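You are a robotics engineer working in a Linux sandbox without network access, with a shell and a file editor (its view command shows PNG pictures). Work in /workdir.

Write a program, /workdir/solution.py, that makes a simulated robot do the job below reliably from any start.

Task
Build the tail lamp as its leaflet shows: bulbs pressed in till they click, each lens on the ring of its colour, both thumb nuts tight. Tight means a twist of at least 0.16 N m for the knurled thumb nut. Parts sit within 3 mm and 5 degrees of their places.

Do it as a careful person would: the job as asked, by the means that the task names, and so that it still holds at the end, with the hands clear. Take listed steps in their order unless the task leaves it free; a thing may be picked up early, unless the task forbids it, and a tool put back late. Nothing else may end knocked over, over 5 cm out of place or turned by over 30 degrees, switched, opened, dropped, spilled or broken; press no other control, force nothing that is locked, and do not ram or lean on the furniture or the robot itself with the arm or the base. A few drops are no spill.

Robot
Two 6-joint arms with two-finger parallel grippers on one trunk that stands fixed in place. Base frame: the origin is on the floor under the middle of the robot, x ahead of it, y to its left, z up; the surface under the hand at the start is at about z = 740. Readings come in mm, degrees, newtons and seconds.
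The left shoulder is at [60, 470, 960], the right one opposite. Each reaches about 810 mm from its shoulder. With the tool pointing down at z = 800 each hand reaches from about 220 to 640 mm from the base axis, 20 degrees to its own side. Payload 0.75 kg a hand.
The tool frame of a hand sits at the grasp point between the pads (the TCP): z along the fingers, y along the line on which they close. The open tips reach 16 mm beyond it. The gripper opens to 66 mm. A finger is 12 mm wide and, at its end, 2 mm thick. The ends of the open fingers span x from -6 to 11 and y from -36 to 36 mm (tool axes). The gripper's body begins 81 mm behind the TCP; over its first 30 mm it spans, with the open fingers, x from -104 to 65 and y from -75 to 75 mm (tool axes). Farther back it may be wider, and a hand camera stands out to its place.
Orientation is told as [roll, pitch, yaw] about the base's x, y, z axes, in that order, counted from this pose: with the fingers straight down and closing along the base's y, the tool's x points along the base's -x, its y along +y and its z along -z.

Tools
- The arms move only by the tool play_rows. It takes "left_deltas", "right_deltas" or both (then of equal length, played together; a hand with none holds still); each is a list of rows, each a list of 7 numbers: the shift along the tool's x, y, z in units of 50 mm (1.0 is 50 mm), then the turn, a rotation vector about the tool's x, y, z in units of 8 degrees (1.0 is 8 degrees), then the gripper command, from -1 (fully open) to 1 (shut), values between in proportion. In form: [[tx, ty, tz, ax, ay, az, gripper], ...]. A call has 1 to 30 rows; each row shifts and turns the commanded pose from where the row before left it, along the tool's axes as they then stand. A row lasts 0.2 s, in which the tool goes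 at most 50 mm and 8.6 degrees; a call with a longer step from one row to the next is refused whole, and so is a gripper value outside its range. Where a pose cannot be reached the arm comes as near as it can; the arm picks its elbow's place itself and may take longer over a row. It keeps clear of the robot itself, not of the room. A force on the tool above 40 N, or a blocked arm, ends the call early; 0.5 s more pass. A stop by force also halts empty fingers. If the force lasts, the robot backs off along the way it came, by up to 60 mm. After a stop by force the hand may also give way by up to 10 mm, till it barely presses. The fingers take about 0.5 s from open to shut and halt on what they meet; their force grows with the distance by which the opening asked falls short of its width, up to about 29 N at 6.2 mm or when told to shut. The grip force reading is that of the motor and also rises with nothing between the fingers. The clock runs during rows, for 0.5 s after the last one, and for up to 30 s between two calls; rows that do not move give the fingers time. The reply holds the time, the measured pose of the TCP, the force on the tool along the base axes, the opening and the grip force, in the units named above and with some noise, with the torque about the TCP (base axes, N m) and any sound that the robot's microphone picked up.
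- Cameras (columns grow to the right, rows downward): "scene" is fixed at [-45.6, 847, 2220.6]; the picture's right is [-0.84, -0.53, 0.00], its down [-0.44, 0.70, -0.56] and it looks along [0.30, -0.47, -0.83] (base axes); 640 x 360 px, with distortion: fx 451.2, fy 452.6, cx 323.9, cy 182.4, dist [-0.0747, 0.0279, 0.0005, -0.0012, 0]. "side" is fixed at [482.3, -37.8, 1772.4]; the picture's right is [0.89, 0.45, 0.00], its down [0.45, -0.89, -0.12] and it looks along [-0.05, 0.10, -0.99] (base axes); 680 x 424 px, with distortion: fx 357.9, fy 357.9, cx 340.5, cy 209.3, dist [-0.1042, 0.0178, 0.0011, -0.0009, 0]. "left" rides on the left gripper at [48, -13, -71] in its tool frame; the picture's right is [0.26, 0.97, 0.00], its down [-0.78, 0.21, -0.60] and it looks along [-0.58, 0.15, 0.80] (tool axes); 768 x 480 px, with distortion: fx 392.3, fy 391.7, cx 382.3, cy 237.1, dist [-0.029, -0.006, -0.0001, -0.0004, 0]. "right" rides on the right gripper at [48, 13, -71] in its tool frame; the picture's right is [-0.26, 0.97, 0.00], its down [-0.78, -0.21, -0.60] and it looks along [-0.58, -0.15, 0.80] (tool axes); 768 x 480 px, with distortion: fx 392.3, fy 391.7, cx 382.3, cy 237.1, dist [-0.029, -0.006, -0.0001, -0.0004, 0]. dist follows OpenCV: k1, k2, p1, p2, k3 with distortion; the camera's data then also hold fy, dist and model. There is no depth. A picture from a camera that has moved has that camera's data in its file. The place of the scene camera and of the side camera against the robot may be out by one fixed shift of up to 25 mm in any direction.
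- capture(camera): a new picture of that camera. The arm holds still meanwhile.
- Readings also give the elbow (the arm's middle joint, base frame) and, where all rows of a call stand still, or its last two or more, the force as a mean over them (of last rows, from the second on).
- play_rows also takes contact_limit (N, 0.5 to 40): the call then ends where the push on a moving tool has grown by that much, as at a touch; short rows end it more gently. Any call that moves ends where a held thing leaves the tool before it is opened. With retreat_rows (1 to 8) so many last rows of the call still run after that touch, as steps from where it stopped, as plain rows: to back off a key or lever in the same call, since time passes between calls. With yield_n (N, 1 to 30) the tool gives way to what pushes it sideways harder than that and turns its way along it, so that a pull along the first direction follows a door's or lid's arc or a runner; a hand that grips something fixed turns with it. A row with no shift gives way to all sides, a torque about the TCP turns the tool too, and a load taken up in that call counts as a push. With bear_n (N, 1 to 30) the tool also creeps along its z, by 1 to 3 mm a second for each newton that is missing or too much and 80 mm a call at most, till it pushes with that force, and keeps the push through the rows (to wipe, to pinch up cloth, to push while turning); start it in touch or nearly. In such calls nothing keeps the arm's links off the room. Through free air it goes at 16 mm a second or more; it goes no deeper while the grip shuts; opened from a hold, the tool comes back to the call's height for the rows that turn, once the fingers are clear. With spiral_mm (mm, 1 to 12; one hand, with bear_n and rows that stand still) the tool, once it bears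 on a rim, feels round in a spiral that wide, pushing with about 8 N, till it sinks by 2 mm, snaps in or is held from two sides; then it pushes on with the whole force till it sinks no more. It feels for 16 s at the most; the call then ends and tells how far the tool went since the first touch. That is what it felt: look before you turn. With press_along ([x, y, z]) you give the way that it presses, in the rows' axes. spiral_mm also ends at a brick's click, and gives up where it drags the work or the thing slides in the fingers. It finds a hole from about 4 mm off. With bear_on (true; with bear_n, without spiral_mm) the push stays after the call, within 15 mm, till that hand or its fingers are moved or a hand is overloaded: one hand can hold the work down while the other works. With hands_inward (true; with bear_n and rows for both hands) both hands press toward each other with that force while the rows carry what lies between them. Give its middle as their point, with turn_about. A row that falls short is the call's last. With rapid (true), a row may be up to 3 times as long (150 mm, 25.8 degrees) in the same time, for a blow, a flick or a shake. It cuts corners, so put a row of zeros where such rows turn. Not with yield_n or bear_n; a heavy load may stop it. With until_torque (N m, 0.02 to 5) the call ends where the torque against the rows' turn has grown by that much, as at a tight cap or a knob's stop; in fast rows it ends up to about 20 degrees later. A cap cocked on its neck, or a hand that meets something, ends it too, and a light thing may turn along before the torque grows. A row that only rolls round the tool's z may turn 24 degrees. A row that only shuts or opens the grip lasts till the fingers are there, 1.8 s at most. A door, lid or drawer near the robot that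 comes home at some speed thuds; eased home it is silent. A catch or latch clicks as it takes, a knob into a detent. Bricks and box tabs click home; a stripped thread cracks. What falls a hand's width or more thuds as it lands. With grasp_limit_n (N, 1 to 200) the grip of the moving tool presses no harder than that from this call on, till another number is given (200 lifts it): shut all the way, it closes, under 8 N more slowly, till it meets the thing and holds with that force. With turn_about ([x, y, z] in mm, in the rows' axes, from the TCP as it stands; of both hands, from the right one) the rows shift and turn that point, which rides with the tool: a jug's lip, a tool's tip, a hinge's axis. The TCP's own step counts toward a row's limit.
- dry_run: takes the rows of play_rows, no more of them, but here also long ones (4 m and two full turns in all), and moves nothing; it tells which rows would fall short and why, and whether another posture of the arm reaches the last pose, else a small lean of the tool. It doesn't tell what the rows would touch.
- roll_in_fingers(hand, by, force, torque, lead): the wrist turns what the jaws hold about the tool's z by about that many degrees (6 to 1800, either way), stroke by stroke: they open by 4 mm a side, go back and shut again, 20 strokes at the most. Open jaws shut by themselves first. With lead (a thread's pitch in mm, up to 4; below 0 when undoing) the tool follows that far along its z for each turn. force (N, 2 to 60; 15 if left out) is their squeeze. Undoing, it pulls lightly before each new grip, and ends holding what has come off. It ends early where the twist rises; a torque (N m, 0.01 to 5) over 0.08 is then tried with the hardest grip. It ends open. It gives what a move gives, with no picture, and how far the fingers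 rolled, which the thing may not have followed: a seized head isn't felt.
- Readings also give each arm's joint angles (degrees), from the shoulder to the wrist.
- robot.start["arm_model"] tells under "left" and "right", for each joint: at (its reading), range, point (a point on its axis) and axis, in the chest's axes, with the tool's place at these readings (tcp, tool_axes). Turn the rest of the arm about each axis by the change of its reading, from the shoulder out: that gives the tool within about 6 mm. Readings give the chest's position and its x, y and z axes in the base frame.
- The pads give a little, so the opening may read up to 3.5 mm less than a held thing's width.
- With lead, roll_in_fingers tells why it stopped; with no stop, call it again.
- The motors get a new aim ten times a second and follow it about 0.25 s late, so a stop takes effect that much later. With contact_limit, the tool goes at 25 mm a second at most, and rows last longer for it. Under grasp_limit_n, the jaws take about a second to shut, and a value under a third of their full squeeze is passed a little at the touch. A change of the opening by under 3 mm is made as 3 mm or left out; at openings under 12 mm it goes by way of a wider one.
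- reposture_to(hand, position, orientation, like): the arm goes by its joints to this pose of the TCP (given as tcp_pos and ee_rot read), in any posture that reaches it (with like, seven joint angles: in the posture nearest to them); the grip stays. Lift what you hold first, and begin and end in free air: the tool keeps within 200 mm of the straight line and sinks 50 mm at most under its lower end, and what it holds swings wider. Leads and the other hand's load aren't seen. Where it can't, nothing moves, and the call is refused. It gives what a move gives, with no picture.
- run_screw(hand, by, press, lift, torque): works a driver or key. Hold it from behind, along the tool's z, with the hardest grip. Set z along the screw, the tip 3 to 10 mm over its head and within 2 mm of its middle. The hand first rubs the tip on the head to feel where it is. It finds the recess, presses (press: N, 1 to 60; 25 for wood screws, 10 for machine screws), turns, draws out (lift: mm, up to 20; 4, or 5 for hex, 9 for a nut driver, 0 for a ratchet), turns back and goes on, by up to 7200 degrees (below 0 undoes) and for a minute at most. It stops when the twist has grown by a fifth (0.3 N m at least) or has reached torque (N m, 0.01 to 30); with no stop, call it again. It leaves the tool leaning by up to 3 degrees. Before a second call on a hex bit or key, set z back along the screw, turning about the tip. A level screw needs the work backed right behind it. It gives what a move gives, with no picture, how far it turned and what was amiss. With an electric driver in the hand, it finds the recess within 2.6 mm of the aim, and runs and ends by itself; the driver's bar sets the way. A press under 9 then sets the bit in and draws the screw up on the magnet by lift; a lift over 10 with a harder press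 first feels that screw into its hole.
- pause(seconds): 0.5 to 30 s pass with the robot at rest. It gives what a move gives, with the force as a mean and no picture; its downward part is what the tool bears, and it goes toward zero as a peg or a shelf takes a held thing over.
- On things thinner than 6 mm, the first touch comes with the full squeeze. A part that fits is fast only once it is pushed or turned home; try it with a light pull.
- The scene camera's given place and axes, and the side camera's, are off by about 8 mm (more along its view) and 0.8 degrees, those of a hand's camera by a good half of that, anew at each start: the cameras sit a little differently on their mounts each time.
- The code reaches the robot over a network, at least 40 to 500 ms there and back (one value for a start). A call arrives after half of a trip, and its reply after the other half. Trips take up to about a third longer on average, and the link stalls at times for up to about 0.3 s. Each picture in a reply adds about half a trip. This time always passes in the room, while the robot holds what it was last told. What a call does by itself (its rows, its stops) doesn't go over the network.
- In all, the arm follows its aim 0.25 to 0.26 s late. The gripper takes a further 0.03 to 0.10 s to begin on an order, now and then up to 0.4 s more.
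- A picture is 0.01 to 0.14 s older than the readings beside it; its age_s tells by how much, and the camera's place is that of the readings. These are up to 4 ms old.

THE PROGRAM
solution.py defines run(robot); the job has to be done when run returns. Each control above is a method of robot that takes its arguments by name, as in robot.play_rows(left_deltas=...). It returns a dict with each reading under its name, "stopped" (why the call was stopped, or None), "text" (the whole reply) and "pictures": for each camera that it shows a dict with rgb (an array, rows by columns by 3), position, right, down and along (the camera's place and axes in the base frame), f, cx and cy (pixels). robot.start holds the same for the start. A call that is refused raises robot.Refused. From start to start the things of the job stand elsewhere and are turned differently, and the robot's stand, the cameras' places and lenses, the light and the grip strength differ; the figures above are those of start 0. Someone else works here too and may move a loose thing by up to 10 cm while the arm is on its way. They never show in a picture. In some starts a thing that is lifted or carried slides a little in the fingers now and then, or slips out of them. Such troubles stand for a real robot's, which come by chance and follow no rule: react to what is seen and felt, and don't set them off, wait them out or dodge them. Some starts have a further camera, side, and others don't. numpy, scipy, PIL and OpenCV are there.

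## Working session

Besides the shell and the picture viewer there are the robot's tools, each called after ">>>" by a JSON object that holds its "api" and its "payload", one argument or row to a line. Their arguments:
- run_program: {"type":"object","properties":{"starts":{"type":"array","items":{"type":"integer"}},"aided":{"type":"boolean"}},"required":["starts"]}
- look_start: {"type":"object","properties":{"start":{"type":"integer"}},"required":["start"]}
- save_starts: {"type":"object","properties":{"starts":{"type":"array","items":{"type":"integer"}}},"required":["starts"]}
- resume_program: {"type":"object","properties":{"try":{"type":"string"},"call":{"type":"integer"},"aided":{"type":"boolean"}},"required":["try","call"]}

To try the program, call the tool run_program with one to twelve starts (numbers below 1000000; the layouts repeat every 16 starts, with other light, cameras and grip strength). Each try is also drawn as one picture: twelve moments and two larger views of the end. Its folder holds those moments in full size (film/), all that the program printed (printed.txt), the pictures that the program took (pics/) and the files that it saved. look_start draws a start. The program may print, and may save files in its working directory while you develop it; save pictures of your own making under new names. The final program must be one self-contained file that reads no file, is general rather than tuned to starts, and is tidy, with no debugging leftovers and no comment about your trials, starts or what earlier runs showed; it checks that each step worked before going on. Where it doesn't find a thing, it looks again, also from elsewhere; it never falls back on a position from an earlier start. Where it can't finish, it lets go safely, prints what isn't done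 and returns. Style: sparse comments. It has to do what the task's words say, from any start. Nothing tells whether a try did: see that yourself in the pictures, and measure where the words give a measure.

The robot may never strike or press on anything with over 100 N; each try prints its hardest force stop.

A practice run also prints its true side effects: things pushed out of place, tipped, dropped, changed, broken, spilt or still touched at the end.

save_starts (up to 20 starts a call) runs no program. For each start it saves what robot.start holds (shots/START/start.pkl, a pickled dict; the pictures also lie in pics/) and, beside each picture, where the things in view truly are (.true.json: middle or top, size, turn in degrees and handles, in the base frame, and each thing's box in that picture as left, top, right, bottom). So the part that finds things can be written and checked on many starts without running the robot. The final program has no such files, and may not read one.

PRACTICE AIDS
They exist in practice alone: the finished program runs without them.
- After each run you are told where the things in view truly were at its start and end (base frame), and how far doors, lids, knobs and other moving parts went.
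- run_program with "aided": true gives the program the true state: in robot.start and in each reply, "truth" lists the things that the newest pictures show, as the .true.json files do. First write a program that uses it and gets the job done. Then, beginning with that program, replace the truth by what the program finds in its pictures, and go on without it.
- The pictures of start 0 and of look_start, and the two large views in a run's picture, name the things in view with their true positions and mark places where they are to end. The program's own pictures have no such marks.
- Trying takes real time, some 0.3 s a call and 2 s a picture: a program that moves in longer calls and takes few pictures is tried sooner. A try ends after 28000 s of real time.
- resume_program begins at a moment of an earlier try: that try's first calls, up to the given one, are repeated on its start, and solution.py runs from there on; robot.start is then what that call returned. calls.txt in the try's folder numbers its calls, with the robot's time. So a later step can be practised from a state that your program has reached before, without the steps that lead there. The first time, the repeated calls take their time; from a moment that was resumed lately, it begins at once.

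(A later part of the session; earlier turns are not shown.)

```bash
cd /workdir && cat dev/src/40_housing.py dev/src/50_shapes.py dev/src/55_parts.py
```

```text
TABLE, PLATE, PITCH, STUD, RING = 740.0, 16.2, 72.0, 136.0, (26.4, 33.0)
SOCKETS = (-PITCH, 0.0, PITCH)
RINGS = np.vstack([circle([0, y, PLATE], r, 64, r == RING[0]) for y in SOCKETS for r in RING])


def fit_rings(view, housing, spread, reaches=(8, 5, 3, 2, 2)):
    """Fits the housing's pose to its painted rings; returns the pose, its information and the edge count."""
    red, x = np.ascontiguousarray(view.rgb[..., 0]), np.zeros(6)
    for reach in reaches:
        uv, normals = view.outline(*moved_edges(housing @ twist(x), RINGS))
        found, ok = find_edges(red, uv, normals, reach, 14)
        ok &= view.sees(uv)

        def misfit(x):
            return np.sum((view.project(apply(housing @ twist(x), RINGS[ok, 0])) - found[ok]) * normals[ok], 1)
        x, information = solve(misfit, x, spread, max(reach / 4, 0.4))
    return housing @ twist(x), information, int(np.sum(np.abs(misfit(x)) < 0.7))


def search_rings(view, housing, span, yaws):
    """Coarse search for the row of rings around an expected pose."""
    step = 2.0
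    gx, gy = np.meshgrid(np.arange(-span[0] - 50, span[0] + 50, step), np.arange(-span[1] - 130, span[1] + 130, step))
    uv = view.project(apply(housing, np.stack([gx, gy, 0 * gx + PLATE], -1)))
    red = np.log(sample(np.ascontiguousarray(view.rgb[..., 0]), uv) + 10)
    ridges = np.clip(cv2.GaussianBlur(red, (0, 0), 1.0) - cv2.GaussianBlur(red, (0, 0), 3.0), -0.3, 0.4)
    ridges = (ridges * view.sees(uv)).astype(np.float32)
    tx, ty = np.meshgrid(np.arange(-70, 71, step), np.arange(-134, 135, step))
    best = (-np.inf,)
    for scale, yaw in itertools.product((0.86, 0.93, 1.0, 1.08, 1.16), yaws):
        centres = [scale * y * rot(Z * yaw)[:2, 1] for y in SOCKETS]
        bands = sum(np.exp(-0.5 * ((np.hypot(tx - cx, ty - cy) - scale * np.mean(RING)) / 3) ** 2) for cx, cy in centres)
        bands -= cv2.GaussianBlur(bands, (0, 0), 3.0)
        match = cv2.filter2D(ridges, -1, (bands / np.linalg.norm(bands)).astype(np.float32), borderType=cv2.BORDER_CONSTANT)
        match *= (np.abs(gx) < span[0]) & (np.abs(gy) < span[1])
        k = np.unravel_index(match.argmax(), match.shape)
        best = max(best, (match[k], gx[k], gy[k], yaw, scale))
    _, x, y, yaw, scale = best
    found = housing @ flat_pose([x, y, 0], yaw)
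    return shifted(found, (apply(found, Z * PLATE) - view.eye) * (1 / scale - 1))


BIAS_SPREAD = np.array([1.0, 1.0, 1.0, 1.5, 4.0, 4.0, 4.0, 4.0, 4.0, 0.4, 0.4, 0.4, 40.0, 40.0, 8.0, 0.4, 0.4, 5.0])


def calibrate(arm, housing, sightings):
    """Joint offsets, camera mount and stand that explain how the housing looked from each pose."""
    def misfit(bias):
        camera = arm.camera(bias)
        return np.concatenate([whiten @ untwist(inverse(arm.corrected(reading, bias) @ camera @ seen) @ housing)
                               for reading, seen, whiten in sightings])
    arm.bias = solve(misfit, arm.bias, BIAS_SPREAD, soft=None if len(sightings) < 5 else 3.0)[0]
    return np.sqrt(np.mean(misfit(arm.bias).reshape(-1, 6) ** 2, 1))


def sighting(view, found, information):
    noise = 0.25 * np.linalg.inv(information) + np.diag([0.2, 0.2, 0.2, 0.04, 0.04, 0.04]) ** 2
    return view.reading, inverse(view.pose) @ found, np.linalg.cholesky(np.linalg.inv(noise)).T


def lathe(*profile):
    """Corners of a solid of revolution about z, from (radius, height) pairs."""
    return np.vstack([circle([0, 0, h], r, 40)[:, 0] for r, h in profile])


def wire(start, end):
    along = unit(np.subtract(end, start))
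    ring = circle([0, 0, 0], 0.48, 12)[:, 0] @ np.array([X, np.cross(along, X), along])
    return np.vstack([start + ring, end + ring])


def stadium(half, radius, height):
    """Edge points of a level slot shape that runs along y."""
    ends = circle([0, 0, height], radius, 2 * int(radius))
    ends[:, 0, 1] += half * np.sign(ends[:, 0, 1])
    sides = [[[side * radius, y, height], side * Y, side * X] for side in (-1, 1) for y in np.arange(-half, half, 3.0)]
    return np.vstack([ends, sides])


def bezel_face():
    rims = np.vstack([circle([0, y, 8], 35.9, 64) for y in SOCKETS])
    tabs = stadium(STUD, 14.3, 8)
    return np.vstack([rims[np.abs(rims[:, 0, 0]) > 17], tabs[np.abs(tabs[:, 0, 1]) > 107],
                      *[circle([0, y, 8], 30, 56, True) for y in SOCKETS]])


class Shape:
    """A thing as convex pieces (the first in front), lines on its upper side, and upright posts (x, y, top, radius) that fill it."""

    def __init__(self, middle, radius, posts, pieces=(), lines=np.zeros((0, 3, 3))):
        self.middle, self.radius, self.pieces, self.lines = middle * Z, radius, pieces, lines
        self.filling = np.array(posts, float)
        self.corners = np.vstack(pieces)[::5] if pieces else np.vstack([lines[::6, 0], lines[::6, 0] * [1, 1, 0]])

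    def posts(self, T):
        tops, radii = apply(T, self.filling[:, :3]), self.filling[:, 3]
        return np.c_[tops + np.outer(radii * length(T[:2, 2]), Z), radii]

    def hulls(self, view, T):
        for piece in self.pieces:
            uv = view.project(apply(T, piece)).astype(np.float32)
            order = cv2.convexHull(uv, returnPoints=False).ravel()
            yield piece[order], uv[order]

    def edges(self, view, T):
        """Points that show as edges, and their normals in the picture."""
        def depth(hull, uv):
            return np.array([cv2.pointPolygonTest(hull, (float(u), float(v)), True) for u, v in uv])
        hulls = list(self.hulls(view, T))
        uv, across = view.outline(*moved_edges(T, self.lines))
        shown = np.abs(depth(hulls[0][1], uv)) > 1.5 if hulls else np.ones(len(uv), bool)
        points, normals = [self.lines[shown, 0]], [across[shown]]
        for i, (corners, uv) in enumerate(hulls):
            steps = np.roll(uv, -1, 0) - uv
            ends = np.cumsum(length(steps))
            stations = np.arange(0.5, ends[-1], max(2.5, ends[-1] / 120))
            k = np.searchsorted(ends, stations)
            back = ((ends[k] - stations) / length(steps[k]))[:, None]
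            shown = np.ones(len(k), bool)
            for _, other in hulls[:i]:
                shown &= depth(other, uv[k] + (1 - back) * steps[k]) <= 0
            points.append((back * corners[k] + (1 - back) * np.roll(corners, -1, 0)[k])[shown])
            normals.append(unit(steps[k, ::-1] * [1, -1])[shown])
        return np.vstack(points), np.vstack(normals)

    def mask(self, view, T):
        mask = np.zeros(view.clear.shape, np.uint8)
        for _, uv in self.hulls(view, T):
            cv2.fillConvexPoly(mask, np.clip(uv, -4000, 4000).round().astype(np.int32), 1)
        if not self.pieces:
            tabs = np.outer(np.r_[-144:-107:4, 108:145:4], Y) + 4 * Z
            for point in apply(T, np.vstack([self.lines[:, 0] - 3 * self.lines[:, 2] - 4 * Z, tabs])):
                u, v = np.clip(view.project(point), -4000, 4000)
                cv2.circle(mask, (int(u), int(v)), int(5.5 * view.scale(point)), 1, -1)
        return mask


NO_POSTS = np.zeros((0, 4))
WEDGE = np.array([[i * x, j * y, z] for i in (-1, 1) for j in (-1, 1)
                  for x, y, z in ((1.5, 7, 0), (2.5, 7, 1), (1.5, 8, 1), (2.5, 7, 10), (1.5, 8, 10))])
SHAPES = {
    "reflector": Shape(10, 25, [(0, 0, 20, 25)], [lathe((25, 0), (25, 19.2), (24.5, 19.7))],
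                       np.vstack([circle(19.6 * Z, 24.7, 60), circle(4 * Z, 12, 36)])),
    "bulb": Shape(21, 21, [(0, 0, 5, 7), (0, 0, 19, 10), (0, 0, 33, 10), (0, 0, 41, 6)],
                  [lathe((7.5, 10), (10, 14.1), (10, 33.1), (8.5, 38), (4.6, 41.2), (0.5, 42)), WEDGE]),
    "filament": Shape(21, 21, [], [wire([0, -3.5, 26.8], [0, 3.5, 26.8])]
                      + [wire([0, y, 11], [0, y, 26.8]) for y in (-3.5, 3.5)], circle(10 * Z, 7.5, 60)),
    "lens": Shape(24, 31, [(0, 0, 2, 30.6), (0, 0, 32, 27.7), (0, 0, 40, 25.5), (0, 0, 46, 20), (0, 0, 50, 10)],
                  [lathe((27.7, 2), (27.7, 32), (26.2, 39), (22, 44.7), (15.5, 48.4), (8, 49.7)),
                   lathe((30.6, 0), (30.6, 2))]),
    "nut": Shape(7, 11, [(0, 0, 14.5, 11)], [lathe((11, 0), (11, 14.5))],
                 np.vstack([circle(14.5 * Z, 11, 32), circle(14.5 * Z, 3.2, 24)])),
    "bezel": Shape(4, 37, [(0, y, 8, 37) for y in SOCKETS] + [(0, y, 8, 15) for y in (-STUD, -118, 118, STUD)],
                   lines=bezel_face()),
    "plate": Shape(8, 43, [(0, y, 16, 43) for y in np.linspace(-113, 113, 11)] + [(-45, PITCH, 20, 16)],
                   [np.vstack([stadium(113, 43, z)[:, 0] for z in (0.5, 15.5)])], RINGS),
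    "socket": Shape(6, 12, [(0, 0, 12, 11.8)], lines=circle(12 * Z, 11.5, 32)),
    "stud": Shape(9, 3, [(0, 0, 18, 3)], [lathe((3, 3), (3, 17), (2, 18))]),
}


class Assembly:
    """The housing with whatever has been fitted to it."""

    def __init__(self):
        self.members = ([(SHAPES["plate"], pose())] + [(SHAPES["socket"], pose([0, y, 16])) for y in SOCKETS]
                        + [(SHAPES["stud"], pose([0, y, 16])) for y in (-STUD, STUD)])

    def posts(self, T):
        return np.vstack([shape.posts(T @ seat) for shape, seat in self.members])

    def edges(self, view, T):
        edges = [(seat, *shape.edges(view, T @ seat)) for shape, seat in self.members]
        points, normals = np.vstack([apply(seat, P) for seat, P, _ in edges]), np.vstack([n for _, _, n in edges])
        shown = ~hidden(apply(T, points), view.eye, self.posts(T))
        return points[shown], normals[shown]


class ClearBulb:
    """A bulb from close by, where the filament shows through the glass."""

    @staticmethod
    def edges(view, T):
        return [np.vstack(arrays) for arrays in zip(SHAPES["bulb"].edges(view, T), SHAPES["filament"].edges(view, T))]


def hidden(points, eye, posts):
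    """Which points lie behind or inside one of the posts."""
    rays = (eye - points)[:, None]
    away = posts[:, :3] - points[:, None]
    nearest = np.sum(away[..., :2] * rays[..., :2], -1) / np.sum(rays[..., :2] ** 2, -1)
    share = np.clip(np.minimum(nearest, away[..., 2] / rays[..., 2]), 0, 1)
    return ((length((away - share[..., None] * rays)[..., :2]) < posts[:, 3] - 0.8) & (away[..., 2] > 0.8)).any(1)


def fit_shape(view, shape, T, frame, spread, reaches, posts=NO_POSTS):
    """Fits a pose to the edges, with that spread of errors in the frame; also returns the share of edges met."""
    x, within = np.zeros(6), inverse(frame) @ T

    def misfit(x):
        return np.sum((view.project(apply(frame @ twist(x) @ within, P[ok])) - found[ok]) * normals[ok], 1)
    for span in reaches:
        T, reach = frame @ twist(x) @ within, max(span * view.scale(frame[:3, 3]), 2)
        P, normals = shape.edges(view, T)
        uv = view.project(apply(T, P))
        shown = view.sees(uv) & ~hidden(apply(T, P), view.eye, posts)
        found, ok = find_edges(view.tones, uv, normals, reach, 3.0)
        ok &= shown
        x = solve(lambda x: misfit(x) / 2, x, np.array(spread, float), max(reach / 8, 0.3), 2)[0]
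    met = np.abs(misfit(x)) < max(1.6, 0.5 * view.scale(frame[:3, 3]))
    return frame @ twist(x) @ within, met.sum() / max(shown.sum(), 40)


def contrast(view, points, across):
    """For each set of edge points, the mean contrast across them."""
    uv = view.project(points)
    steps = length(sample(view.tones, uv + across) - sample(view.tones, uv - across))
    return np.mean(np.minimum(steps, 20) * view.sees(uv), 1)


def slide(view, shape, T, span):
    """The level shift at which a shape's edges meet most contrast."""
    P, normals = shape.edges(view, T)
    steps = np.linspace(-span, span, 21)
    shifts = np.array([[x, y, 0] for x in steps for y in steps])
    across = normals * max(1.5, 0.08 * span * view.scale(T[:3, 3]))
    return shifts[contrast(view, apply(T, P) + shifts[:, None], across).argmax()]


def match(view, shape, T, frame, spread):
    """The pose at which a shape's edges meet most contrast, among random ones of that spread in the frame."""
    P, normals = shape.edges(view, T)
    P, best, rng = apply(inverse(frame) @ T, P), np.zeros(6), np.random.default_rng(0)
    for share, count in ((1, 3000), (0.35, 1200), (0.12, 600)):
        xs = np.vstack([best, best + share * np.multiply(spread, rng.standard_normal((count, 6)))])
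        points = apply(frame, P + xs[:, None, :3] + np.cross(np.radians(xs[:, None, 3:]), P))
        best = xs[np.argmax(contrast(view, points, normals) * (1 - 0.006 * np.sum((xs / spread) ** 2, 1)))]
    return frame @ twist(best) @ inverse(frame) @ T


def refit(view, shape, T, frame, spread, reaches, good, posts=NO_POSTS):
    """Share of edges met and pose: near T if the share is good there, else the best that wider searches give."""
    options = []
    for doubt in (0, 0.6, 1.5, 3.5):
        guess = match(view, shape, T, frame, np.multiply(spread, doubt)) if doubt else T
        options.append(fit_shape(view, shape, guess, frame, spread, reaches, posts)[::-1])
        if options[-1][0] > good:
            break
    print("   refit", [round(float(o[0]), 2) for o in options], end="")  #D
    return best(options)
LYING = pose([-21, 0, 10], np.stack([Y, Z, X], 1))


class Part:
    """A loose part. A bulb's frame has its origin at the wedge's tip and y along the wedge's width."""

    def __init__(self, kind, T, score=0.0, colour=None):
        self.kind, self.shape, self.pose, self.colour = kind, SHAPES[kind], T, colour
        self.score = self.edges = score

    @property
    def spot(self):
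        return np.r_[apply(self.pose, self.shape.middle)[:2], TABLE if self.kind == "bulb" else self.pose[2, 3]]

    @property
    def posts(self):
        return self.shape.posts(self.pose)

    def __str__(self):
        return f"{self.colour} {self.kind}" if self.colour else self.kind


def table_grid(frame, step):
    """The part of the bench top on which loose things can lie."""
    gx, gy = np.meshgrid(np.arange(-250, 180, step), np.arange(-460, 440, step), indexing="ij")
    return apply(frame, np.stack([gx, gy, 0 * gx], -1))


def hues(view, frame):
    """Per pixel: how much redder and greener than the bench's wood it is, and how much brighter."""
    logs = np.log(view.rgb + 8) @ np.float32([[1, -0.5, 0], [0, 1, 1], [-1, -0.5, 0]])
    grid = table_grid(frame, 6).reshape(-1, 3)
    x, y, _ = apply(inverse(frame), grid).T
    uv = view.project(grid)
    wood = view.sees(uv) & (x > -205) & (x < 135) & (np.abs(y) < 335) & (np.hypot(x, np.maximum(np.abs(y) - 113, 0)) > 55)
    values = sample(logs, uv[wood][None])[0] if wood.sum() > 30 else logs[view.clear > 0]
    values = values[(values[:, 0] > 0.2) & (values[:, 0] < 1.3)]
    return logs - np.median(values, 0).astype(np.float32) if len(values) else logs


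def foreign(hue):
    """0 for wood, in light or shade, and 1 for anything else."""
    warm, green = hue[..., 0], hue[..., 1]
    return np.clip(np.maximum.reduce([-warm / 0.2 - 0.35, warm / 0.4 - 0.6, np.abs(green) / 0.06 - 0.7]), 0, 1)


def judge(view, hue, kind, T):
    """Fits a part to the picture near a pose on the table, and scores it by its edges and its colour."""
    part = Part(kind, T)
    spread = [8, 8, 0.01, 0.01, 0.01, 15 if kind == "bulb" else 0.01]
    part.pose, part.edges = fit_shape(view, part.shape, T, pose(part.spot), spread, (3, 2, 1.2, 0.8))
    shown = view.sees(view.project(apply(part.pose, part.shape.corners))).mean()
    mask = part.shape.mask(view, part.pose)
    near, far = (cv2.dilate(mask, np.ones((n, n), np.uint8)) for n in (5, 5 + int(8 * view.scale(part.spot))))
    inner = hue[cv2.erode(mask, np.ones((3, 3), np.uint8)) & view.clear > 0]
    around = hue[(far > near) & (view.clear > 0)]
    if min(len(inner), len(around)) < 30 or shown < 0.6:
        return part
    warm, green, light = np.median(inner, 0)
    shade = np.percentile(inner[:, 2], 20)
    if kind == "reflector":
        likely = warm < 0.12 and shade < -0.2
    elif kind == "bulb":
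        likely = -0.7 < warm < -0.12 and light > -0.08
    elif kind == "lens":
        likely = warm > 0.7 or (warm < -0.12 and shade > -0.5)
        part.colour = "white" if warm < 0 else "red" if green < -0.3 else "orange"
    else:
        hole, face = (np.median(sample(hue, view.project(apply(part.pose, lathe((r, 14.5))))[None])[0], 0) for r in (1.3, 7))
        likely = hole[2] < face[2] - 0.3 and (face[1] > 0.04 or face[2] > 0.15)
    filled = min(foreign(inner).mean() / (0.35 if kind in ("reflector", "nut") else 0.8), 1)
    part.score = likely * part.edges * filled * (1 - 0.7 * foreign(around).mean()) * min(1, shown + 0.25)
    part.evidence = np.array([part.edges, filled, foreign(around).mean(), shown, warm, green, light, likely])  #D
    return part


def find_parts(view, hue, frame, taken):
    """The loose parts that a view shows on the table, away from the posts in taken."""
    grid = table_grid(frame, 2)
    uv = view.project(grid + 10 * Z)
    seen = view.sees(uv).astype(np.float32)
    detail = cv2.morphologyEx(hue[..., 2], cv2.MORPH_GRADIENT, np.ones((3, 3), np.uint8))
    marks = sample(foreign(hue), uv) * seen
    busy = np.maximum(marks, sample(np.clip(detail / 0.12 - 0.7, 0, 1), uv) * seen)
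    steep = length(grid - view.eye) < 1.75 * (view.eye[2] - TABLE)
    radii = 2 * np.hypot(*np.mgrid[-25:26, -25:26])

    def share(r0, r1):
        band = ((radii >= r0) & (radii <= r1)).astype(np.float32)
        return cv2.filter2D(busy, -1, band) / np.maximum(cv2.filter2D(seen, -1, band), 0.6 * band.sum())
    parts = []
    for kinds, blob in ((("nut", "bulb"), share(0, 11) - share(22, 28)), (("reflector", "lens"), share(12, 26) - share(38, 46))):
        for i, j in np.argwhere((blob == cv2.dilate(blob, np.ones((15, 15), np.uint8))) & (blob > 0.3) & steep):
            if gap(grid[i, j], taken) < 6:
                continue
            close = length(grid - grid[i, j]) < 26
            offsets, weights = (grid - grid[i, j])[close, :2], (marks + 0.3 * busy)[close] ** 2 + 1e-4
            yaw = heading(np.linalg.eigh(np.cov(offsets.T, aweights=weights))[1][:, 1])
            for kind in kinds:
                shape, middle = SHAPES[kind], grid[i, j] + 10 * Z
                if kind == "lens":
                    middle += (view.eye - middle) * 14 / (view.eye - middle)[2]
                place = [*middle[:2], TABLE]
                for T in [flat_pose(place, yaw + turn) @ LYING for turn in (0, 180)] if kind == "bulb" else [pose(place)]:
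                    parts.append(judge(view, hue, kind, shifted(T, slide(view, shape, T, 8 + shape.radius / 2.5))))
    return distinct([part for part in parts if part.score > 0.55 and gap(part.spot, taken) > 6])


def gap(points, posts):
    """Level distance from points to the nearest post."""
    return np.min(length(points[..., None, :2] - posts[:, :2]) - posts[:, 3], -1, initial=1000)


def distinct(parts):
    """Of parts that would overlap, the best."""
    kept = []
    for part in sorted(parts, key=lambda part: -part.score):
        if all(length(part.spot - other.spot) > 0.7 * (part.shape.radius + other.shape.radius) for other in kept):
            kept.append(part)
    return kept


def search_outline(view, frame, lines, allowed):
    """The level pose at which an outline best parts wood from other things; allowed picks places by x and y."""
    grid = table_grid(frame, 2)
    uv = view.project(grid + 16 * Z)
    x, y, _ = np.moveaxis(apply(inverse(frame), grid), -1, 0)
    marks = np.float32((sample(foreign(hues(view, frame)), uv) - 0.3) * view.sees(uv))
    options = []
    for yaw in range(-30, 31, 3):
        points, _, out = moved_edges(flat_pose([0, 0, 0], yaw), lines)
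        template = np.zeros((171, 171), np.float32)
        for side in (-1, 1):
            cells = np.round((points + 3 * side * out) / 2).astype(int) + 85
            np.add.at(template, (cells[:, 0], cells[:, 1]), -side)
        fit = cv2.filter2D(marks, -1, template, borderType=cv2.BORDER_CONSTANT) * allowed(x, y)
        options.append((fit.max(), flat_pose(grid.reshape(-1, 3)[fit.argmax()], heading(frame[:3, 0]) + yaw)))
    return best(options)[1]


def find_bezel(view, frame):
    """The best match for the bezel that lies apart from the housing, with its share of edges as its score."""
    T = search_outline(view, frame, SHAPES["bezel"].lines, lambda x, y: np.abs(x) > 60)
    options = []
    for y, z in itertools.product(SOCKETS, (8, 0)):
        guess = T @ pose([0, y, z])
        found, share = fit_shape(view, SHAPES["bezel"], guess, guess, [6, 6, 0.1, 0.01, 0.01, 3], (4, 3, 2, 1.2, 0.8))
        shown = view.sees(view.project(apply(found, SHAPES["bezel"].corners))).mean()
        options.append(Part("bezel", found, share * min(1, shown + 0.3) - 0.05 * (z == 0)))
    return max(options, key=lambda part: part.score)
```

```bash
cd /workdir && cat dev/src/60_bench.py dev/src/80_job.py
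```

```text
CELL = 6.0
BODY = np.array([[x, y, z, r] for x, y, z, r in
                 [(0, -62, -96, 18), (0, -30, -96, 20), (0, 0, -96, 22), (0, 30, -96, 20), (0, 62, -96, 18),
                  (48, 0, -88, 28), (-45, 0, -100, 22), (-88, -22, -97, 18), (-88, 22, -97, 18),
                  (0, 0, -140, 42), (0, 0, -200, 45)]], float)


def hand_spheres(arm, tool, opening):
    """Spheres (x, y, z, radius) that cover the fingers, the hand and the forearm."""
    corners = finger_points(opening, FINGER)
    middles = (corners[:, 0::4] + corners[:, 2::4]) / 2, (corners[:, 1::4] + corners[:, 3::4]) / 2
    fingers = np.hstack([corners, *middles, (corners[:, 4:16] + corners[:, :12]) / 2]).reshape(-1, 3)
    elbow, wrist, _ = arm.links(arm.joints(tool))
    forearm = [[*(wrist + s * (elbow - wrist)), 42] for s in (0.25, 0.5, 0.75, 1)]
    return np.vstack([np.c_[apply(tool, fingers), np.zeros(len(fingers))],
                      np.c_[apply(tool, BODY[:, :3]), BODY[:, 3]], forearm])


class Bench:
    """What is known of the bench, and safe ways over it."""

    def __init__(self, robot):
        self.robot = robot
        self.left, self.right = self.arms = Arm(robot, "left"), Arm(robot, "right")
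        self.frame = self.housing = flat_pose([450, 0, TABLE])
        self.lamp = Assembly()
        self.parts, self.recess_from, self.lost_at = [], np.inf, self.frame[:3, 3]
        self.paint = {y: [] for y in SOCKETS}
        self.bare = np.zeros(table_grid(self.frame, CELL).shape[:2], bool)

    def other(self, arm):
        return self.right if arm is self.left else self.left

    def leaflets(self, P):
        """Distance from the leaflet stands; the one behind the bezel leans away."""
        x, y, z = apply(inverse(self.frame), P).T
        recess = np.where((y > self.recess_from) & (z < 150), np.minimum(0.6 * z, 55), 0)
        return outside(150 + 0.15 * z + recess - x, z - 270)

    def apart(self, arm, spheres):
        other = self.other(arm)
        others = hand_spheres(other, other.tool, other.opening)
        return (length(spheres[:, None, :3] - others[:, :3]) - others[:, 3]).min(1)

    def air(self, arm, tool, floor=TABLE + 68):
        """Room between the hand with its load and everything on the bench, the leaflets and the other arm."""
        spheres = hand_spheres(arm, tool, arm.opening)
        if arm.load:
            corners = apply(tool @ arm.held, arm.load.shape.corners)
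            spheres = np.vstack([spheres, np.c_[corners, 0 * corners[:, 0]]])
        P, r = spheres[:, :3], spheres[:, 3]
        return np.min(np.minimum.reduce([P[:, 2] - floor, self.leaflets(P), self.apart(arm, spheres)]) - r)

    def posts(self, without=None):
        return np.vstack([self.lamp.posts(self.housing)] + [part.posts for part in self.parts if part is not without])

    def obstacles(self, near, without=None):
        """Posts for all that stands near a point, known or not."""
        unknown = cv2.morphologyEx(np.uint8(~self.bare), cv2.MORPH_OPEN, np.ones((2, 2), np.uint8)) > 0
        cells = table_grid(self.frame, CELL)[unknown]
        posts = np.vstack([self.posts(without), np.c_[cells + 16 * Z, np.full(len(cells), CELL / 2)]])
        return posts[length(posts[:, :2] - near[:2]) - posts[:, 3] < np.where(posts[:, 2] > TABLE + 17, 190, 75)]

    def room(self, arm, tool, opening, posts):
        """Room round a hand that is down among the things."""
        spheres = hand_spheres(arm, tool, opening)
        P, r = spheres[:, :3], spheres[:, 3]
        low = P[:, 2] - r < TABLE + 90
        things = outside(length(P[low, None, :2] - posts[:, :2]) - posts[:, 3], P[low, 2:] - posts[:, 2]) - r[low, None]
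        return min(things.min(initial=50), np.min(self.leaflets(P) - r), np.min((P[:, 2] - TABLE - r)[r > 0]) - 10)

    def travel(self, arm, goal):
        """Moves between two poses above the parts, by a detour if the direct way lacks room."""
        start = arm.tool
        wanted = min(self.air(arm, start) - 3, self.air(arm, goal) - 3, 25)
        back = unit(arm.shoulder - (start[:3, 3] + goal[:3, 3]) / 2) * [1, 1, 0]
        middle = arm.corrected(arm.forward((arm.motors(start) + arm.motors(goal)) / 2))
        routes = [[goal]] + [[shifted(middle, up * Z + near * back), goal]
                             for up, near in ((30, 30), (60, 70), (110, 120))] + [[self.rest(arm), goal]]

        def room(route):
            return min(self.air(arm, arm.corrected(arm.forward(q))) for a, b in zip([start, *route], route)
                       for q in arm.way(a, b, 40, by_joints=True))
        route = next((r for r in routes if room(r) >= wanted), None) or max(routes, key=room)
        arm.move(*route, speed=40, by_joints=True)

    def drawn_in(self, arm, tool):
        """The pose, moved toward the robot as far as the leaflets and the arm's reach require."""
        way = unit(unit((arm.shoulder - tool[:3, 3]) * [1, 1, 0]) - self.frame[:3, 0])
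        for distance in range(0, 71, 10):
            nearer = shifted(tool, distance * way)
            spheres = hand_spheres(arm, nearer, arm.opening)
            if np.min(self.leaflets(spheres[:, :3]) - spheres[:, 3]) > 8 and arm.motors(nearer)[2] > 30:
                break
        return nearer

    def rest(self, arm):
        return pose([290, -390 * arm.mirror, TABLE + 270], hand_axes(20 * arm.mirror))

    def park(self, arm):
        if length(arm.tool[:3, 3] - self.rest(arm)[:3, 3]) > 30:
            self.travel(arm, self.rest(arm))

    def facing(self, arm, point):
        return heading(point - arm.shoulder)

    def ring_views(self, arm):
        """Poses from which the arm's camera sees most of the rings."""
        target = apply(self.housing, Z * PLATE)
        view = arm.look()
        for yaw, lean, roll, distance, row in itertools.product((-50, -20, 10, 40, 70), (-12, 10, 30), (-22, 0, 22),
                                                                (210, 310), (80, 210)):
            axes = hand_axes(self.facing(arm, target) - yaw * arm.mirror, lean) @ rot(X * roll)
            tool = arm.viewpoint(target, distance, axes, (382, row))
            if arm.ease(tool) > 11 and self.air(arm, tool) > 35:
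                rings = apply(view.tool @ inverse(tool) @ self.housing, RINGS[:, 0])
                if view.sees(view.project(rings)).mean() > 0.65:
                    yield tool

    def telling_views(self, arm, count):
        """The ring views that together tell most about the arm's errors, in a short tour."""
        def information(tool):
            reading = arm.forward(arm.motors(tool))

            def seen(bias):
                return untwist(inverse(self.housing) @ tool @ arm.camera()
                               @ inverse(arm.corrected(reading, bias) @ arm.camera(bias)) @ self.housing)
            J = jacobian(seen, arm.bias, seen(arm.bias)) / np.array([0.3, 0.3, 0.4, 0.1, 0.3, 0.1])[:, None]
            return J.T @ J
        options = [(tool, information(tool)) for tool in self.ring_views(arm)]
        known, chosen = np.diag(1 / BIAS_SPREAD ** 2), []
        while options and len(chosen) < count:
            tool, gain = options.pop(int(np.argmax([np.linalg.slogdet(known + gain)[1] for _, gain in options])))
            known = known + gain
            chosen.append(tool)
        q = arm.joints(arm.reading)
        while chosen:
            tool = chosen.pop(int(np.argmin([length(arm.motors(t) - q) for t in chosen])))
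            q = arm.motors(tool)
            yield tool

    def find_housing(self, arm, known):
        """Looks from one place after another until the rings show; returns the view and the fit."""
        for dx, dy, yaw in ((0, 0, 25), (-50, 0, 0), (0, 110, 25), (0, -110, 25), (70, 0, 40), (-90, 0, 50), (0, 0, -15)):
            target = apply(self.housing, [dx, dy, PLATE])
            options = [arm.viewpoint(target, 370, hand_axes(yaw * arm.mirror, lean), (382, 100)) for lean in range(0, 50, 5)]
            tool = next((t for t in options if arm.ease(t) > 10 and self.air(arm, t) > 35), None)
            if tool is None:
                continue
            self.travel(arm, tool)
            view = arm.look()
            guess = search_rings(view, self.housing, (70, 70) if known else (140, 220), range(-24, 25, 3))
            found, information, count = fit_rings(view, guess, [30, 30, 30, 8, 8, 8])
            if count > 210 and angle(found[:3, 2], Z) < 12:
                return view, found, information
        raise Trouble("the housing was not found")

    def calibrate(self, arm, known):
        """Learns the arm's reading errors from views of the housing; the first arm also fixes the housing's place."""
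        view, found, information = self.find_housing(arm, known)
        if not known:
            level = turned(found, -rotvec(found[:3, :3]) * [1, 1, 0], view.tool[:3, 3] - HAND * view.tool[:3, 2])
            self.frame = self.housing = flat_pose([*level[:2, 3], TABLE], heading(level[:3, 0]))
        sightings = [sighting(view, found, information)]
        calibrate(arm, self.housing, sightings)
        for tool in self.telling_views(arm, 12):
            self.travel(arm, tool)
            view = arm.look()
            guess = search_rings(view, self.housing, (30, 30), (-4, 0, 4)) if len(sightings) < 5 else self.housing
            found, information, count = fit_rings(view, guess, [20, 20, 20, 6, 6, 6])
            if count > 190:
                sightings.append(sighting(view, found, information))
                misfit = calibrate(arm, self.housing, sightings)
                for y, colours in self.paint.items():
                    uv = view.project(apply(found, circle([0, y, PLATE], np.mean(RING))[:, 0]))
                    colours.extend(sample(view.rgb, uv[None])[0, view.sees(uv)])
        if len(sightings) < 7 or np.median(misfit) > 3:
            raise Trouble(f"the {arm.side} arm could not be calibrated")

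    def ring_colours(self):
        """The colour of the ring at each socket: white has the most blue, red the least green."""
        rgb = {y: np.median(colours, 0) for y, colours in self.paint.items()}
        white = max(rgb, key=lambda y: rgb[y][2] / rgb[y][0])
        red = min(rgb, key=lambda y: rgb[y][1] / rgb[y][0])
        return {y: "white" if y == white else "red" if y == red else "orange" for y in rgb}

    def viewpoints(self, arm, target, distance, row=110, yaws=(0, 25, -25, 50, -50)):
        """Poses that show the target, the steepest view first."""
        for lean, yaw in itertools.product(range(-15, 50, 10), yaws):
            tool = arm.viewpoint(target, distance, hand_axes(self.facing(arm, target) - yaw * arm.mirror, lean), (382, row))
            if arm.ease(tool) > 7 and self.air(arm, tool) > 15:
                yield tool

    def look_from(self, arm, tool):
        self.travel(arm, tool)
        return arm.look()

    def clear_around(self, posts):
        self.bare |= gap(table_grid(self.frame, CELL), posts + np.outer(0.7 * (posts[:, 2] - TABLE), [0, 0, 0, 1])) < 8

    def covered(self, view, spots, shift=np.eye(4)):
        """The spots at which a part would show well, also if the camera had moved by shift."""
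        around = apply(inverse(shift), spots[:, None] + lathe((20, 0), (20, 30))[::8])
        eye = apply(shift, view.eye)
        return view.sees(view.project(around)).all(1) & (length(spots - eye) < 1.6 * (eye[2] - TABLE))

    def note(self, view):
        """Brings the list of loose parts and the map of bare bench up to date from a view."""
        hue, grid = hues(view, self.frame), table_grid(self.frame, CELL)
        uv = view.project(grid)
        self.bare |= view.sees(uv) & (sample(foreign(hue), uv) < 0.5)
        bezels = [part for part in self.parts if part.kind == "bezel"]
        taken = np.vstack([self.lamp.posts(self.housing)] + [part.posts for part in bezels])
        known = [judge(view, hue, part.kind, part.pose) if self.covered(view, part.spot[None])[0] else part
                 for part in self.parts if part.kind != "bezel"]
        self.parts = bezels + distinct([part for part in known if part.score > 0.4] + find_parts(view, hue, self.frame, taken))
        self.clear_around(self.posts())

    def sweep(self, arm, spots, height=270):
        """Looks from one place after another until the spots were all in view; yields after each look."""
        view = arm.look()
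        targets = spots[np.random.default_rng().permutation(len(spots))[:40]]
        options = [tool for target in targets for yaw in (-10, 35)
                   for tool in itertools.islice(self.viewpoints(arm, target, height, 100, [yaw]), 1)]
        shows = np.array([self.covered(view, spots, tool @ inverse(view.tool)) for tool in options])
        while options and shows.sum(1).max() > 2:
            ways = np.array([length(tool[:3, 3] - arm.tool[:3, 3]) for tool in options])
            choice = np.argmax(shows.sum(1) / (ways + 500))
            shows &= ~shows[choice]
            self.note(self.look_from(arm, options[choice]))
            yield

    def side_of(self, arm, margin=0):
        spots = table_grid(self.frame, 22).reshape(-1, 3)
        x, y, _ = apply(inverse(self.frame), spots).T
        own = length(spots - arm.shoulder) < length(spots - self.other(arm).shoulder) + 30
        inside = (x > -200 - margin) & (x < 135 + margin / 3) & (y > -420 - margin) & (y < 380 + margin)
        return spots[own & inside & (gap(spots, self.posts()) > 15)]

    def nearest(self, point):
        return min(self.arms, key=lambda arm: length(point - arm.shoulder))

    def known(self, kind, colour=None):
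        return [part for part in self.parts if part.kind == kind and part.colour == colour]

    def search(self, kind, colour=None):
        """Looks for a missing part: first where one was last, then over the whole bench."""
        first, count = self.nearest(self.lost_at), len(self.known(kind, colour))
        for reach, height in ((130, 250), (1000, 230), (1000, 310)):
            for arm in (first, self.other(first)):
                spots = self.side_of(arm, 45)
                spots = spots[length(spots - self.lost_at) < reach]
                if len(spots) > 3:
                    self.park(self.other(arm))
                    if any(len(self.known(kind, colour)) > count for _ in self.sweep(arm, spots, height)):
                        return

    def find_bezel(self, arm):
        for x, y in ((100, 0), (100, 90), (100, -90), (-100, 0), (40, 0), (100, 180), (100, -180)):
            for tool in itertools.islice(self.viewpoints(arm, apply(self.frame, [x, y, 0]), 320, 110, (40, 20)), 1):
                bezel = find_bezel(self.look_from(arm, tool), self.frame)
                if bezel.score > 0.75:
                    self.parts = [part for part in self.parts if part.kind != "bezel"] + [bezel]
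                    self.recess_from = apply(inverse(self.frame), bezel.spot)[1] - 215
                    return bezel
        raise Trouble("the bezel was not found")


NUT_START, NUT_REACH = 33, 578


class Job(Worker):
    """The steps of the leaflet."""

    def survey(self):
        self.park(self.right)
        for arm in self.arms:
            arm.bias = np.zeros_like(arm.bias)
            self.calibrate(arm, arm is self.right)
            if arm is self.left:
                self.find_bezel(arm)
            for _ in self.sweep(arm, self.side_of(arm)):
                pass
            self.park(arm)

    def choose(self, kind, plan, colour=None):
        """A part of that kind with a plan for it; one that lies badly is first moved on the bench."""
        if not self.known(kind, colour):
            self.search(kind, colour)
        parts = self.known(kind, colour)
        if not parts:
            raise Trouble(f"no {kind} was found")
        plans = [(*plan(part), part) for part in parts]
        print("   plans", [(round(float(p[0]), 1), round(float(p[-1].score), 2)) for p in plans])  #D
        quality, *chosen = best((p[0] - 20 * max(0.7 - p[-1].score, 0), *p[1:]) for p in plans)
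        if quality < 0:
            relay, *move = best((*self.plan_relay(part, plan), part) for part in parts)
            print("   relay", relay, [getattr(m, "side", None) or m[:3, 3] for m in move[:-1] if m is not None])  #D
            if relay > max(quality + 1, -3):
                arm, grasp, target, part = move
                self.take(arm, part, grasp, WIDTHS[kind])
                self.put_down(arm, target)
                quality, *chosen = *plan(part), part
        if quality < -3:
            raise Trouble(f"no {kind} can be reached")
        return chosen

    def offset(self, view, shape, seat, spread):
        """How far a fitted part lies from its seat, or None if the view does not show it there."""
        T = self.housing @ seat
        others = [other.posts(self.housing @ place) for other, place in self.lamp.members if place[2, 3] + 2 * other.middle[2] > 60]
        share, found = refit(view, shape, T, T, spread, (2, 1.2, 0.8), 0.6, np.vstack([NO_POSTS, *others]))
        print("   seated", round(share, 2), untwist(inverse(T) @ found))  #D
        return untwist(inverse(T) @ found) if share > 0.5 else None

    def check_seated(self, arm, part, seat):
        """Adds a part that was let go to the lamp, if it shows on its seat; else it counts as loose again."""
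        self.lamp.members.append((part.shape, seat))
        views = itertools.islice(self.viewpoints(arm, apply(self.housing, seat[:3, 3]), 220, 100, (40, 0)), 2)
        for tool in itertools.chain([None], views):
            view = arm.look() if tool is None else self.look_from(arm, tool)
            self.locate_lamp(view)
            offset = self.offset(view, part.shape, seat, [2, 2, 2, 1, 1, 0.01])
            if offset is not None and length(offset[:3]) < 3 and length(offset[3:]) < (2 if part.kind == "bezel" else 5):
                return
        self.lamp.members.pop()
        if offset is not None and part.kind != "bulb":
            part.pose = self.housing @ shifted(seat, seat[:3, :3] @ offset[:3])
            self.parts.append(part)
        raise Trouble(f"the {part} is not on its seat")

    def fit_round(self, kind, y, colour=None):
        place = np.array([0, y, SEATS[kind]], float)
        arm, grasp, target, part = self.choose(
            kind, lambda part: self.plan_move(part, apply(self.housing, place), self.arms), colour)
        print("  ", arm.side, "lean", round(angle(grasp[:3, 2], -Z)), "yaw", round(heading(-target[:3, 0])))  #D
        self.take(arm, part, grasp, WIDTHS[kind])
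        seat = self.insert(arm, target, place)
        self.let_go(arm)
        self.check_seated(arm, part, seat)

    def fit_reflector(self, y):
        self.fit_round("reflector", y)

    def fit_lens(self, y):
        self.fit_round("lens", y, self.ring_colours()[y])

    def fit_bulb(self, y):
        place = np.array([0, y, SEATS["bulb"]], float)
        giver, grasp, target, bulb = self.choose("bulb", lambda bulb: self.plan_bulb(bulb, self.housing @ pose(place)))
        arm = self.other(giver)
        self.take(giver, bulb, grasp, WEDGE_WIDTH)
        self.pass_over(giver, inverse(target) @ self.housing @ pose(place))
        for _ in range(3):
            seat = self.insert(arm, target, place)
            if self.click_in(arm):
                self.let_go(arm)
                self.lamp.members.append((bulb.shape, seat))
                return
            arm.move(shifted(arm.tool, 45 * Z), speed=10)
        raise Trouble("the bulb did not click")

    def fit_bezel(self):
        if not self.known("bezel"):
            self.park(self.right)
            self.find_bezel(self.left)
        bezel, place = self.known("bezel")[0], SEATS["bezel"] * Z
        yaw = heading((inverse(self.housing) @ bezel.pose)[:3, 0])
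        quality, arm, grasp, target = self.plan_bezel(bezel, self.housing @ flat_pose(place, 180 * round(yaw / 180)))
        print("   plan", quality, arm.side, angle(grasp[:3, 2], -Z))  #D
        self.take(arm, bezel, grasp, WIDTHS["bezel"])
        self.bare &= gap(table_grid(self.frame, CELL), bezel.posts[:3]) > 0
        seat = self.insert(arm, target, place)
        self.let_go(arm)
        self.check_seated(arm, bezel, seat)

    def stud(self, y):
        return apply(self.housing, [0, y, 0])

    def straddle(self, arm, y):
        """Sets the open fingers on both sides of the bezel's tab by that stud."""
        arm.opening = 46
        self.travel(arm, self.drawn_in(arm, backed(self.tab_grasp(arm, y), 90)))
        if not self.locate_lamp(arm.look()):
            raise Trouble("the housing was not seen")
        arm.move(backed(self.tab_grasp(arm, y), 30))
        self.reach(arm, self.tab_grasp(arm, y), "bezel")

    def bring_in_reach(self, y):
        """Draws the lamp a little nearer if an upright hand cannot reach that stud; returns the arm for it."""
        arm = self.nearest(self.stud(y))
        toward = (arm.shoulder - self.stud(y)) * [1, 1, 0]
        if length(toward) > NUT_REACH + 6:
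            x, along, _ = unit(toward) @ self.housing[:3, :3]
            shift = np.array([2.5 * x, along, 0]) * (length(toward) - NUT_REACH) / (2.5 * x * x + along * along)
            for share in np.linspace(1, 0, 21):
                goal = self.housing @ flat_pose(share * shift * [0.5, 1, 0], -np.degrees(share * shift[0] / (2 * y)))
                if length(goal[:3, 3] - self.frame[:3, 3]) < 40:
                    break
            self.park(self.other(arm))
            self.straddle(arm, y)
            self.squeeze(arm, WIDTHS["bezel"], "bezel")
            arm.move(goal @ inverse(self.housing) @ arm.tool, speed=4, learn=False)
            self.housing = goal
            self.let_go(arm)
            self.find_lamp(arm)
        return arm

    def stroke(self, arm, end, step, torque):
        """Grips the nut, turns it to that roll and opens; tells whether the twist reached the torque."""
        self.squeeze(arm, WIDTHS["nut"], "nut")
        reached = arm.roll_to(end, step, until_torque=torque)
        print("   stroke", reached, torque, round(arm.roll), arm.width, arm.torque[2], round(apply(arm.tool, 16 * Z)[2] - TABLE, 1))  #D
        arm.set_opening(31)
        return reached

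    def start_nut(self, y):
        arm, place = self.bring_in_reach(y), np.array([0, y, NUT_START], float)
        _, grasp, target, nut = self.choose("nut", lambda nut: self.plan_move(nut, apply(self.housing, place), [arm], [0]))
        self.take(arm, nut, grasp, WIDTHS["nut"])
        seat = self.insert(arm, target, place)
        arm.load = None
        self.stroke(arm, 150, 15, 0.15)
        arm.roll_to(-120)
        self.stroke(arm, 30, 15, 0.15)
        self.let_go(arm)
        self.check_seated(arm, nut, shifted(seat, -Z))

    def nut_grasp(self, arm, y, offset):
        """The upright pose at the nut on that stud, with the nut that far toward the pads' middle."""
        base = self.stud(y) + (SEATS["nut"] + 0.5) * Z
        return upright_grasp("nut", base, self.facing(arm, base), 0) @ pose((1 - offset) * X)

    def tighten_nut(self, y):
        arm = self.nearest(self.stud(y))
        helper, arm.opening = self.other(arm), 36
        self.travel(arm, self.drawn_in(arm, backed(self.nut_grasp(arm, y, 0), 70)))
        self.straddle(helper, -y)
        helper.set_opening(32)
        self.locate_lamp(arm.look())
        arm.move(backed(self.nut_grasp(arm, y, 0), 22))
        self.locate_lamp(arm.look())
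        self.reach(arm, self.nut_grasp(arm, y, 0), "nut")
        for _ in range(13):
            if self.stroke(arm, 135, 20, 0.1):
                break
            arm.roll_to(-135)
            sunk = TABLE + SEATS["nut"] + 3.5 - apply(arm.tool, 16 * Z)[2]
            if abs(sunk) > 1.5:
                arm.move(shifted(arm.tool, sunk * Z), speed=4)
        else:
            raise Trouble("the nut does not run down")
        seat = pose([0, y, SEATS["nut"]])
        self.lamp.members[-1] = (SHAPES["nut"], seat)

        def heave(torque):
            arm.roll_to(0)
            T = self.housing @ seat
            share, found = refit(arm.look(), SHAPES["nut"], T, T, [3, 3, 0.3, 0.1, 0.1, 0.01], (2, 1.2, 0.8, 0.5), 0.75)
            print("   nut", round(share, 2), (found - T)[:3, 3])  #D
            if share > 0.55:
                self.housing = shifted(self.housing, (found - T)[:3, 3] * [1, 1, 0])
            self.reach(arm, self.nut_grasp(arm, y, 2.5), "nut")
            return self.stroke(arm, arm.roll + 22, 3, torque)
        if not any(heave(0.2) for _ in range(5)):
            raise Trouble("the nut is not tight")
        if not all([heave(0.3), heave(0.3)]):
            heave(0.3)
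        self.let_go(arm)
        self.let_go(helper)
        self.park(helper)
        view = arm.look()
        self.locate_lamp(view)
        offset = self.offset(view, SHAPES["nut"], seat, [0.3, 0.3, 3, 0.1, 0.1, 0.01])
        if offset is None or offset[2] > 2.5:
            raise Trouble("the nut is not down")

    def free_hands(self):
        """Backs both hands off and sets down what they hold."""
        for arm in sorted(self.arms, key=lambda arm: arm.load is not None):
            arm.play(arm.still())
            if arm.load and arm.width > 2:
                arm.move(shifted(arm.tool, max(TABLE + 84 - arm.carried[2, 3], 0) * Z), speed=12)
                self.set_aside(arm)
            elif self.air(arm, arm.tool) < 15 or arm.load:
                self.lost_at = arm.tool[:3, 3] * [1, 1, 0] + TABLE * Z if arm.load else self.lost_at
                self.let_go(arm)
            self.park(arm)

    def attempt(self, step, *arguments):
        for tries in range(5):
            try:
                if tries:
                    self.free_hands()
                    if step != self.survey:
                        self.find_lamp(self.nearest(self.housing[:3, 3]))
                return step(*arguments)
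            except (Trouble, self.robot.Refused) as trouble:
                print("!! trouble:", trouble)  #D
                reason = trouble
        raise Trouble(reason)

    def steps(self):
        yield "finding the parts", self.survey
        for name, step in (("reflector", self.fit_reflector), ("bulb", self.fit_bulb), ("lens", self.fit_lens)):
            for y, side in zip(SOCKETS[::-1], ("left", "middle", "right")):
                yield f"{side} {name}", step, y
        yield "bezel", self.fit_bezel
        for y, side in ((STUD, "left"), (-STUD, "right")):
            yield f"starting the {side} nut", self.start_nut, y
            yield f"tightening the {side} nut", self.tighten_nut, y


def run(robot):
    job = Job(robot)
    steps = list(job.steps())
    try:
        while steps:
            job.attempt(*steps[0][1:])
            steps.pop(0)
    except Trouble as trouble:
        print(f"Stopped: {trouble}. Not done: {', '.join(step[0] for step in steps)}.")
    for _ in range(3):
        with contextlib.suppress(Trouble, robot.Refused):
            return job.free_hands()
```

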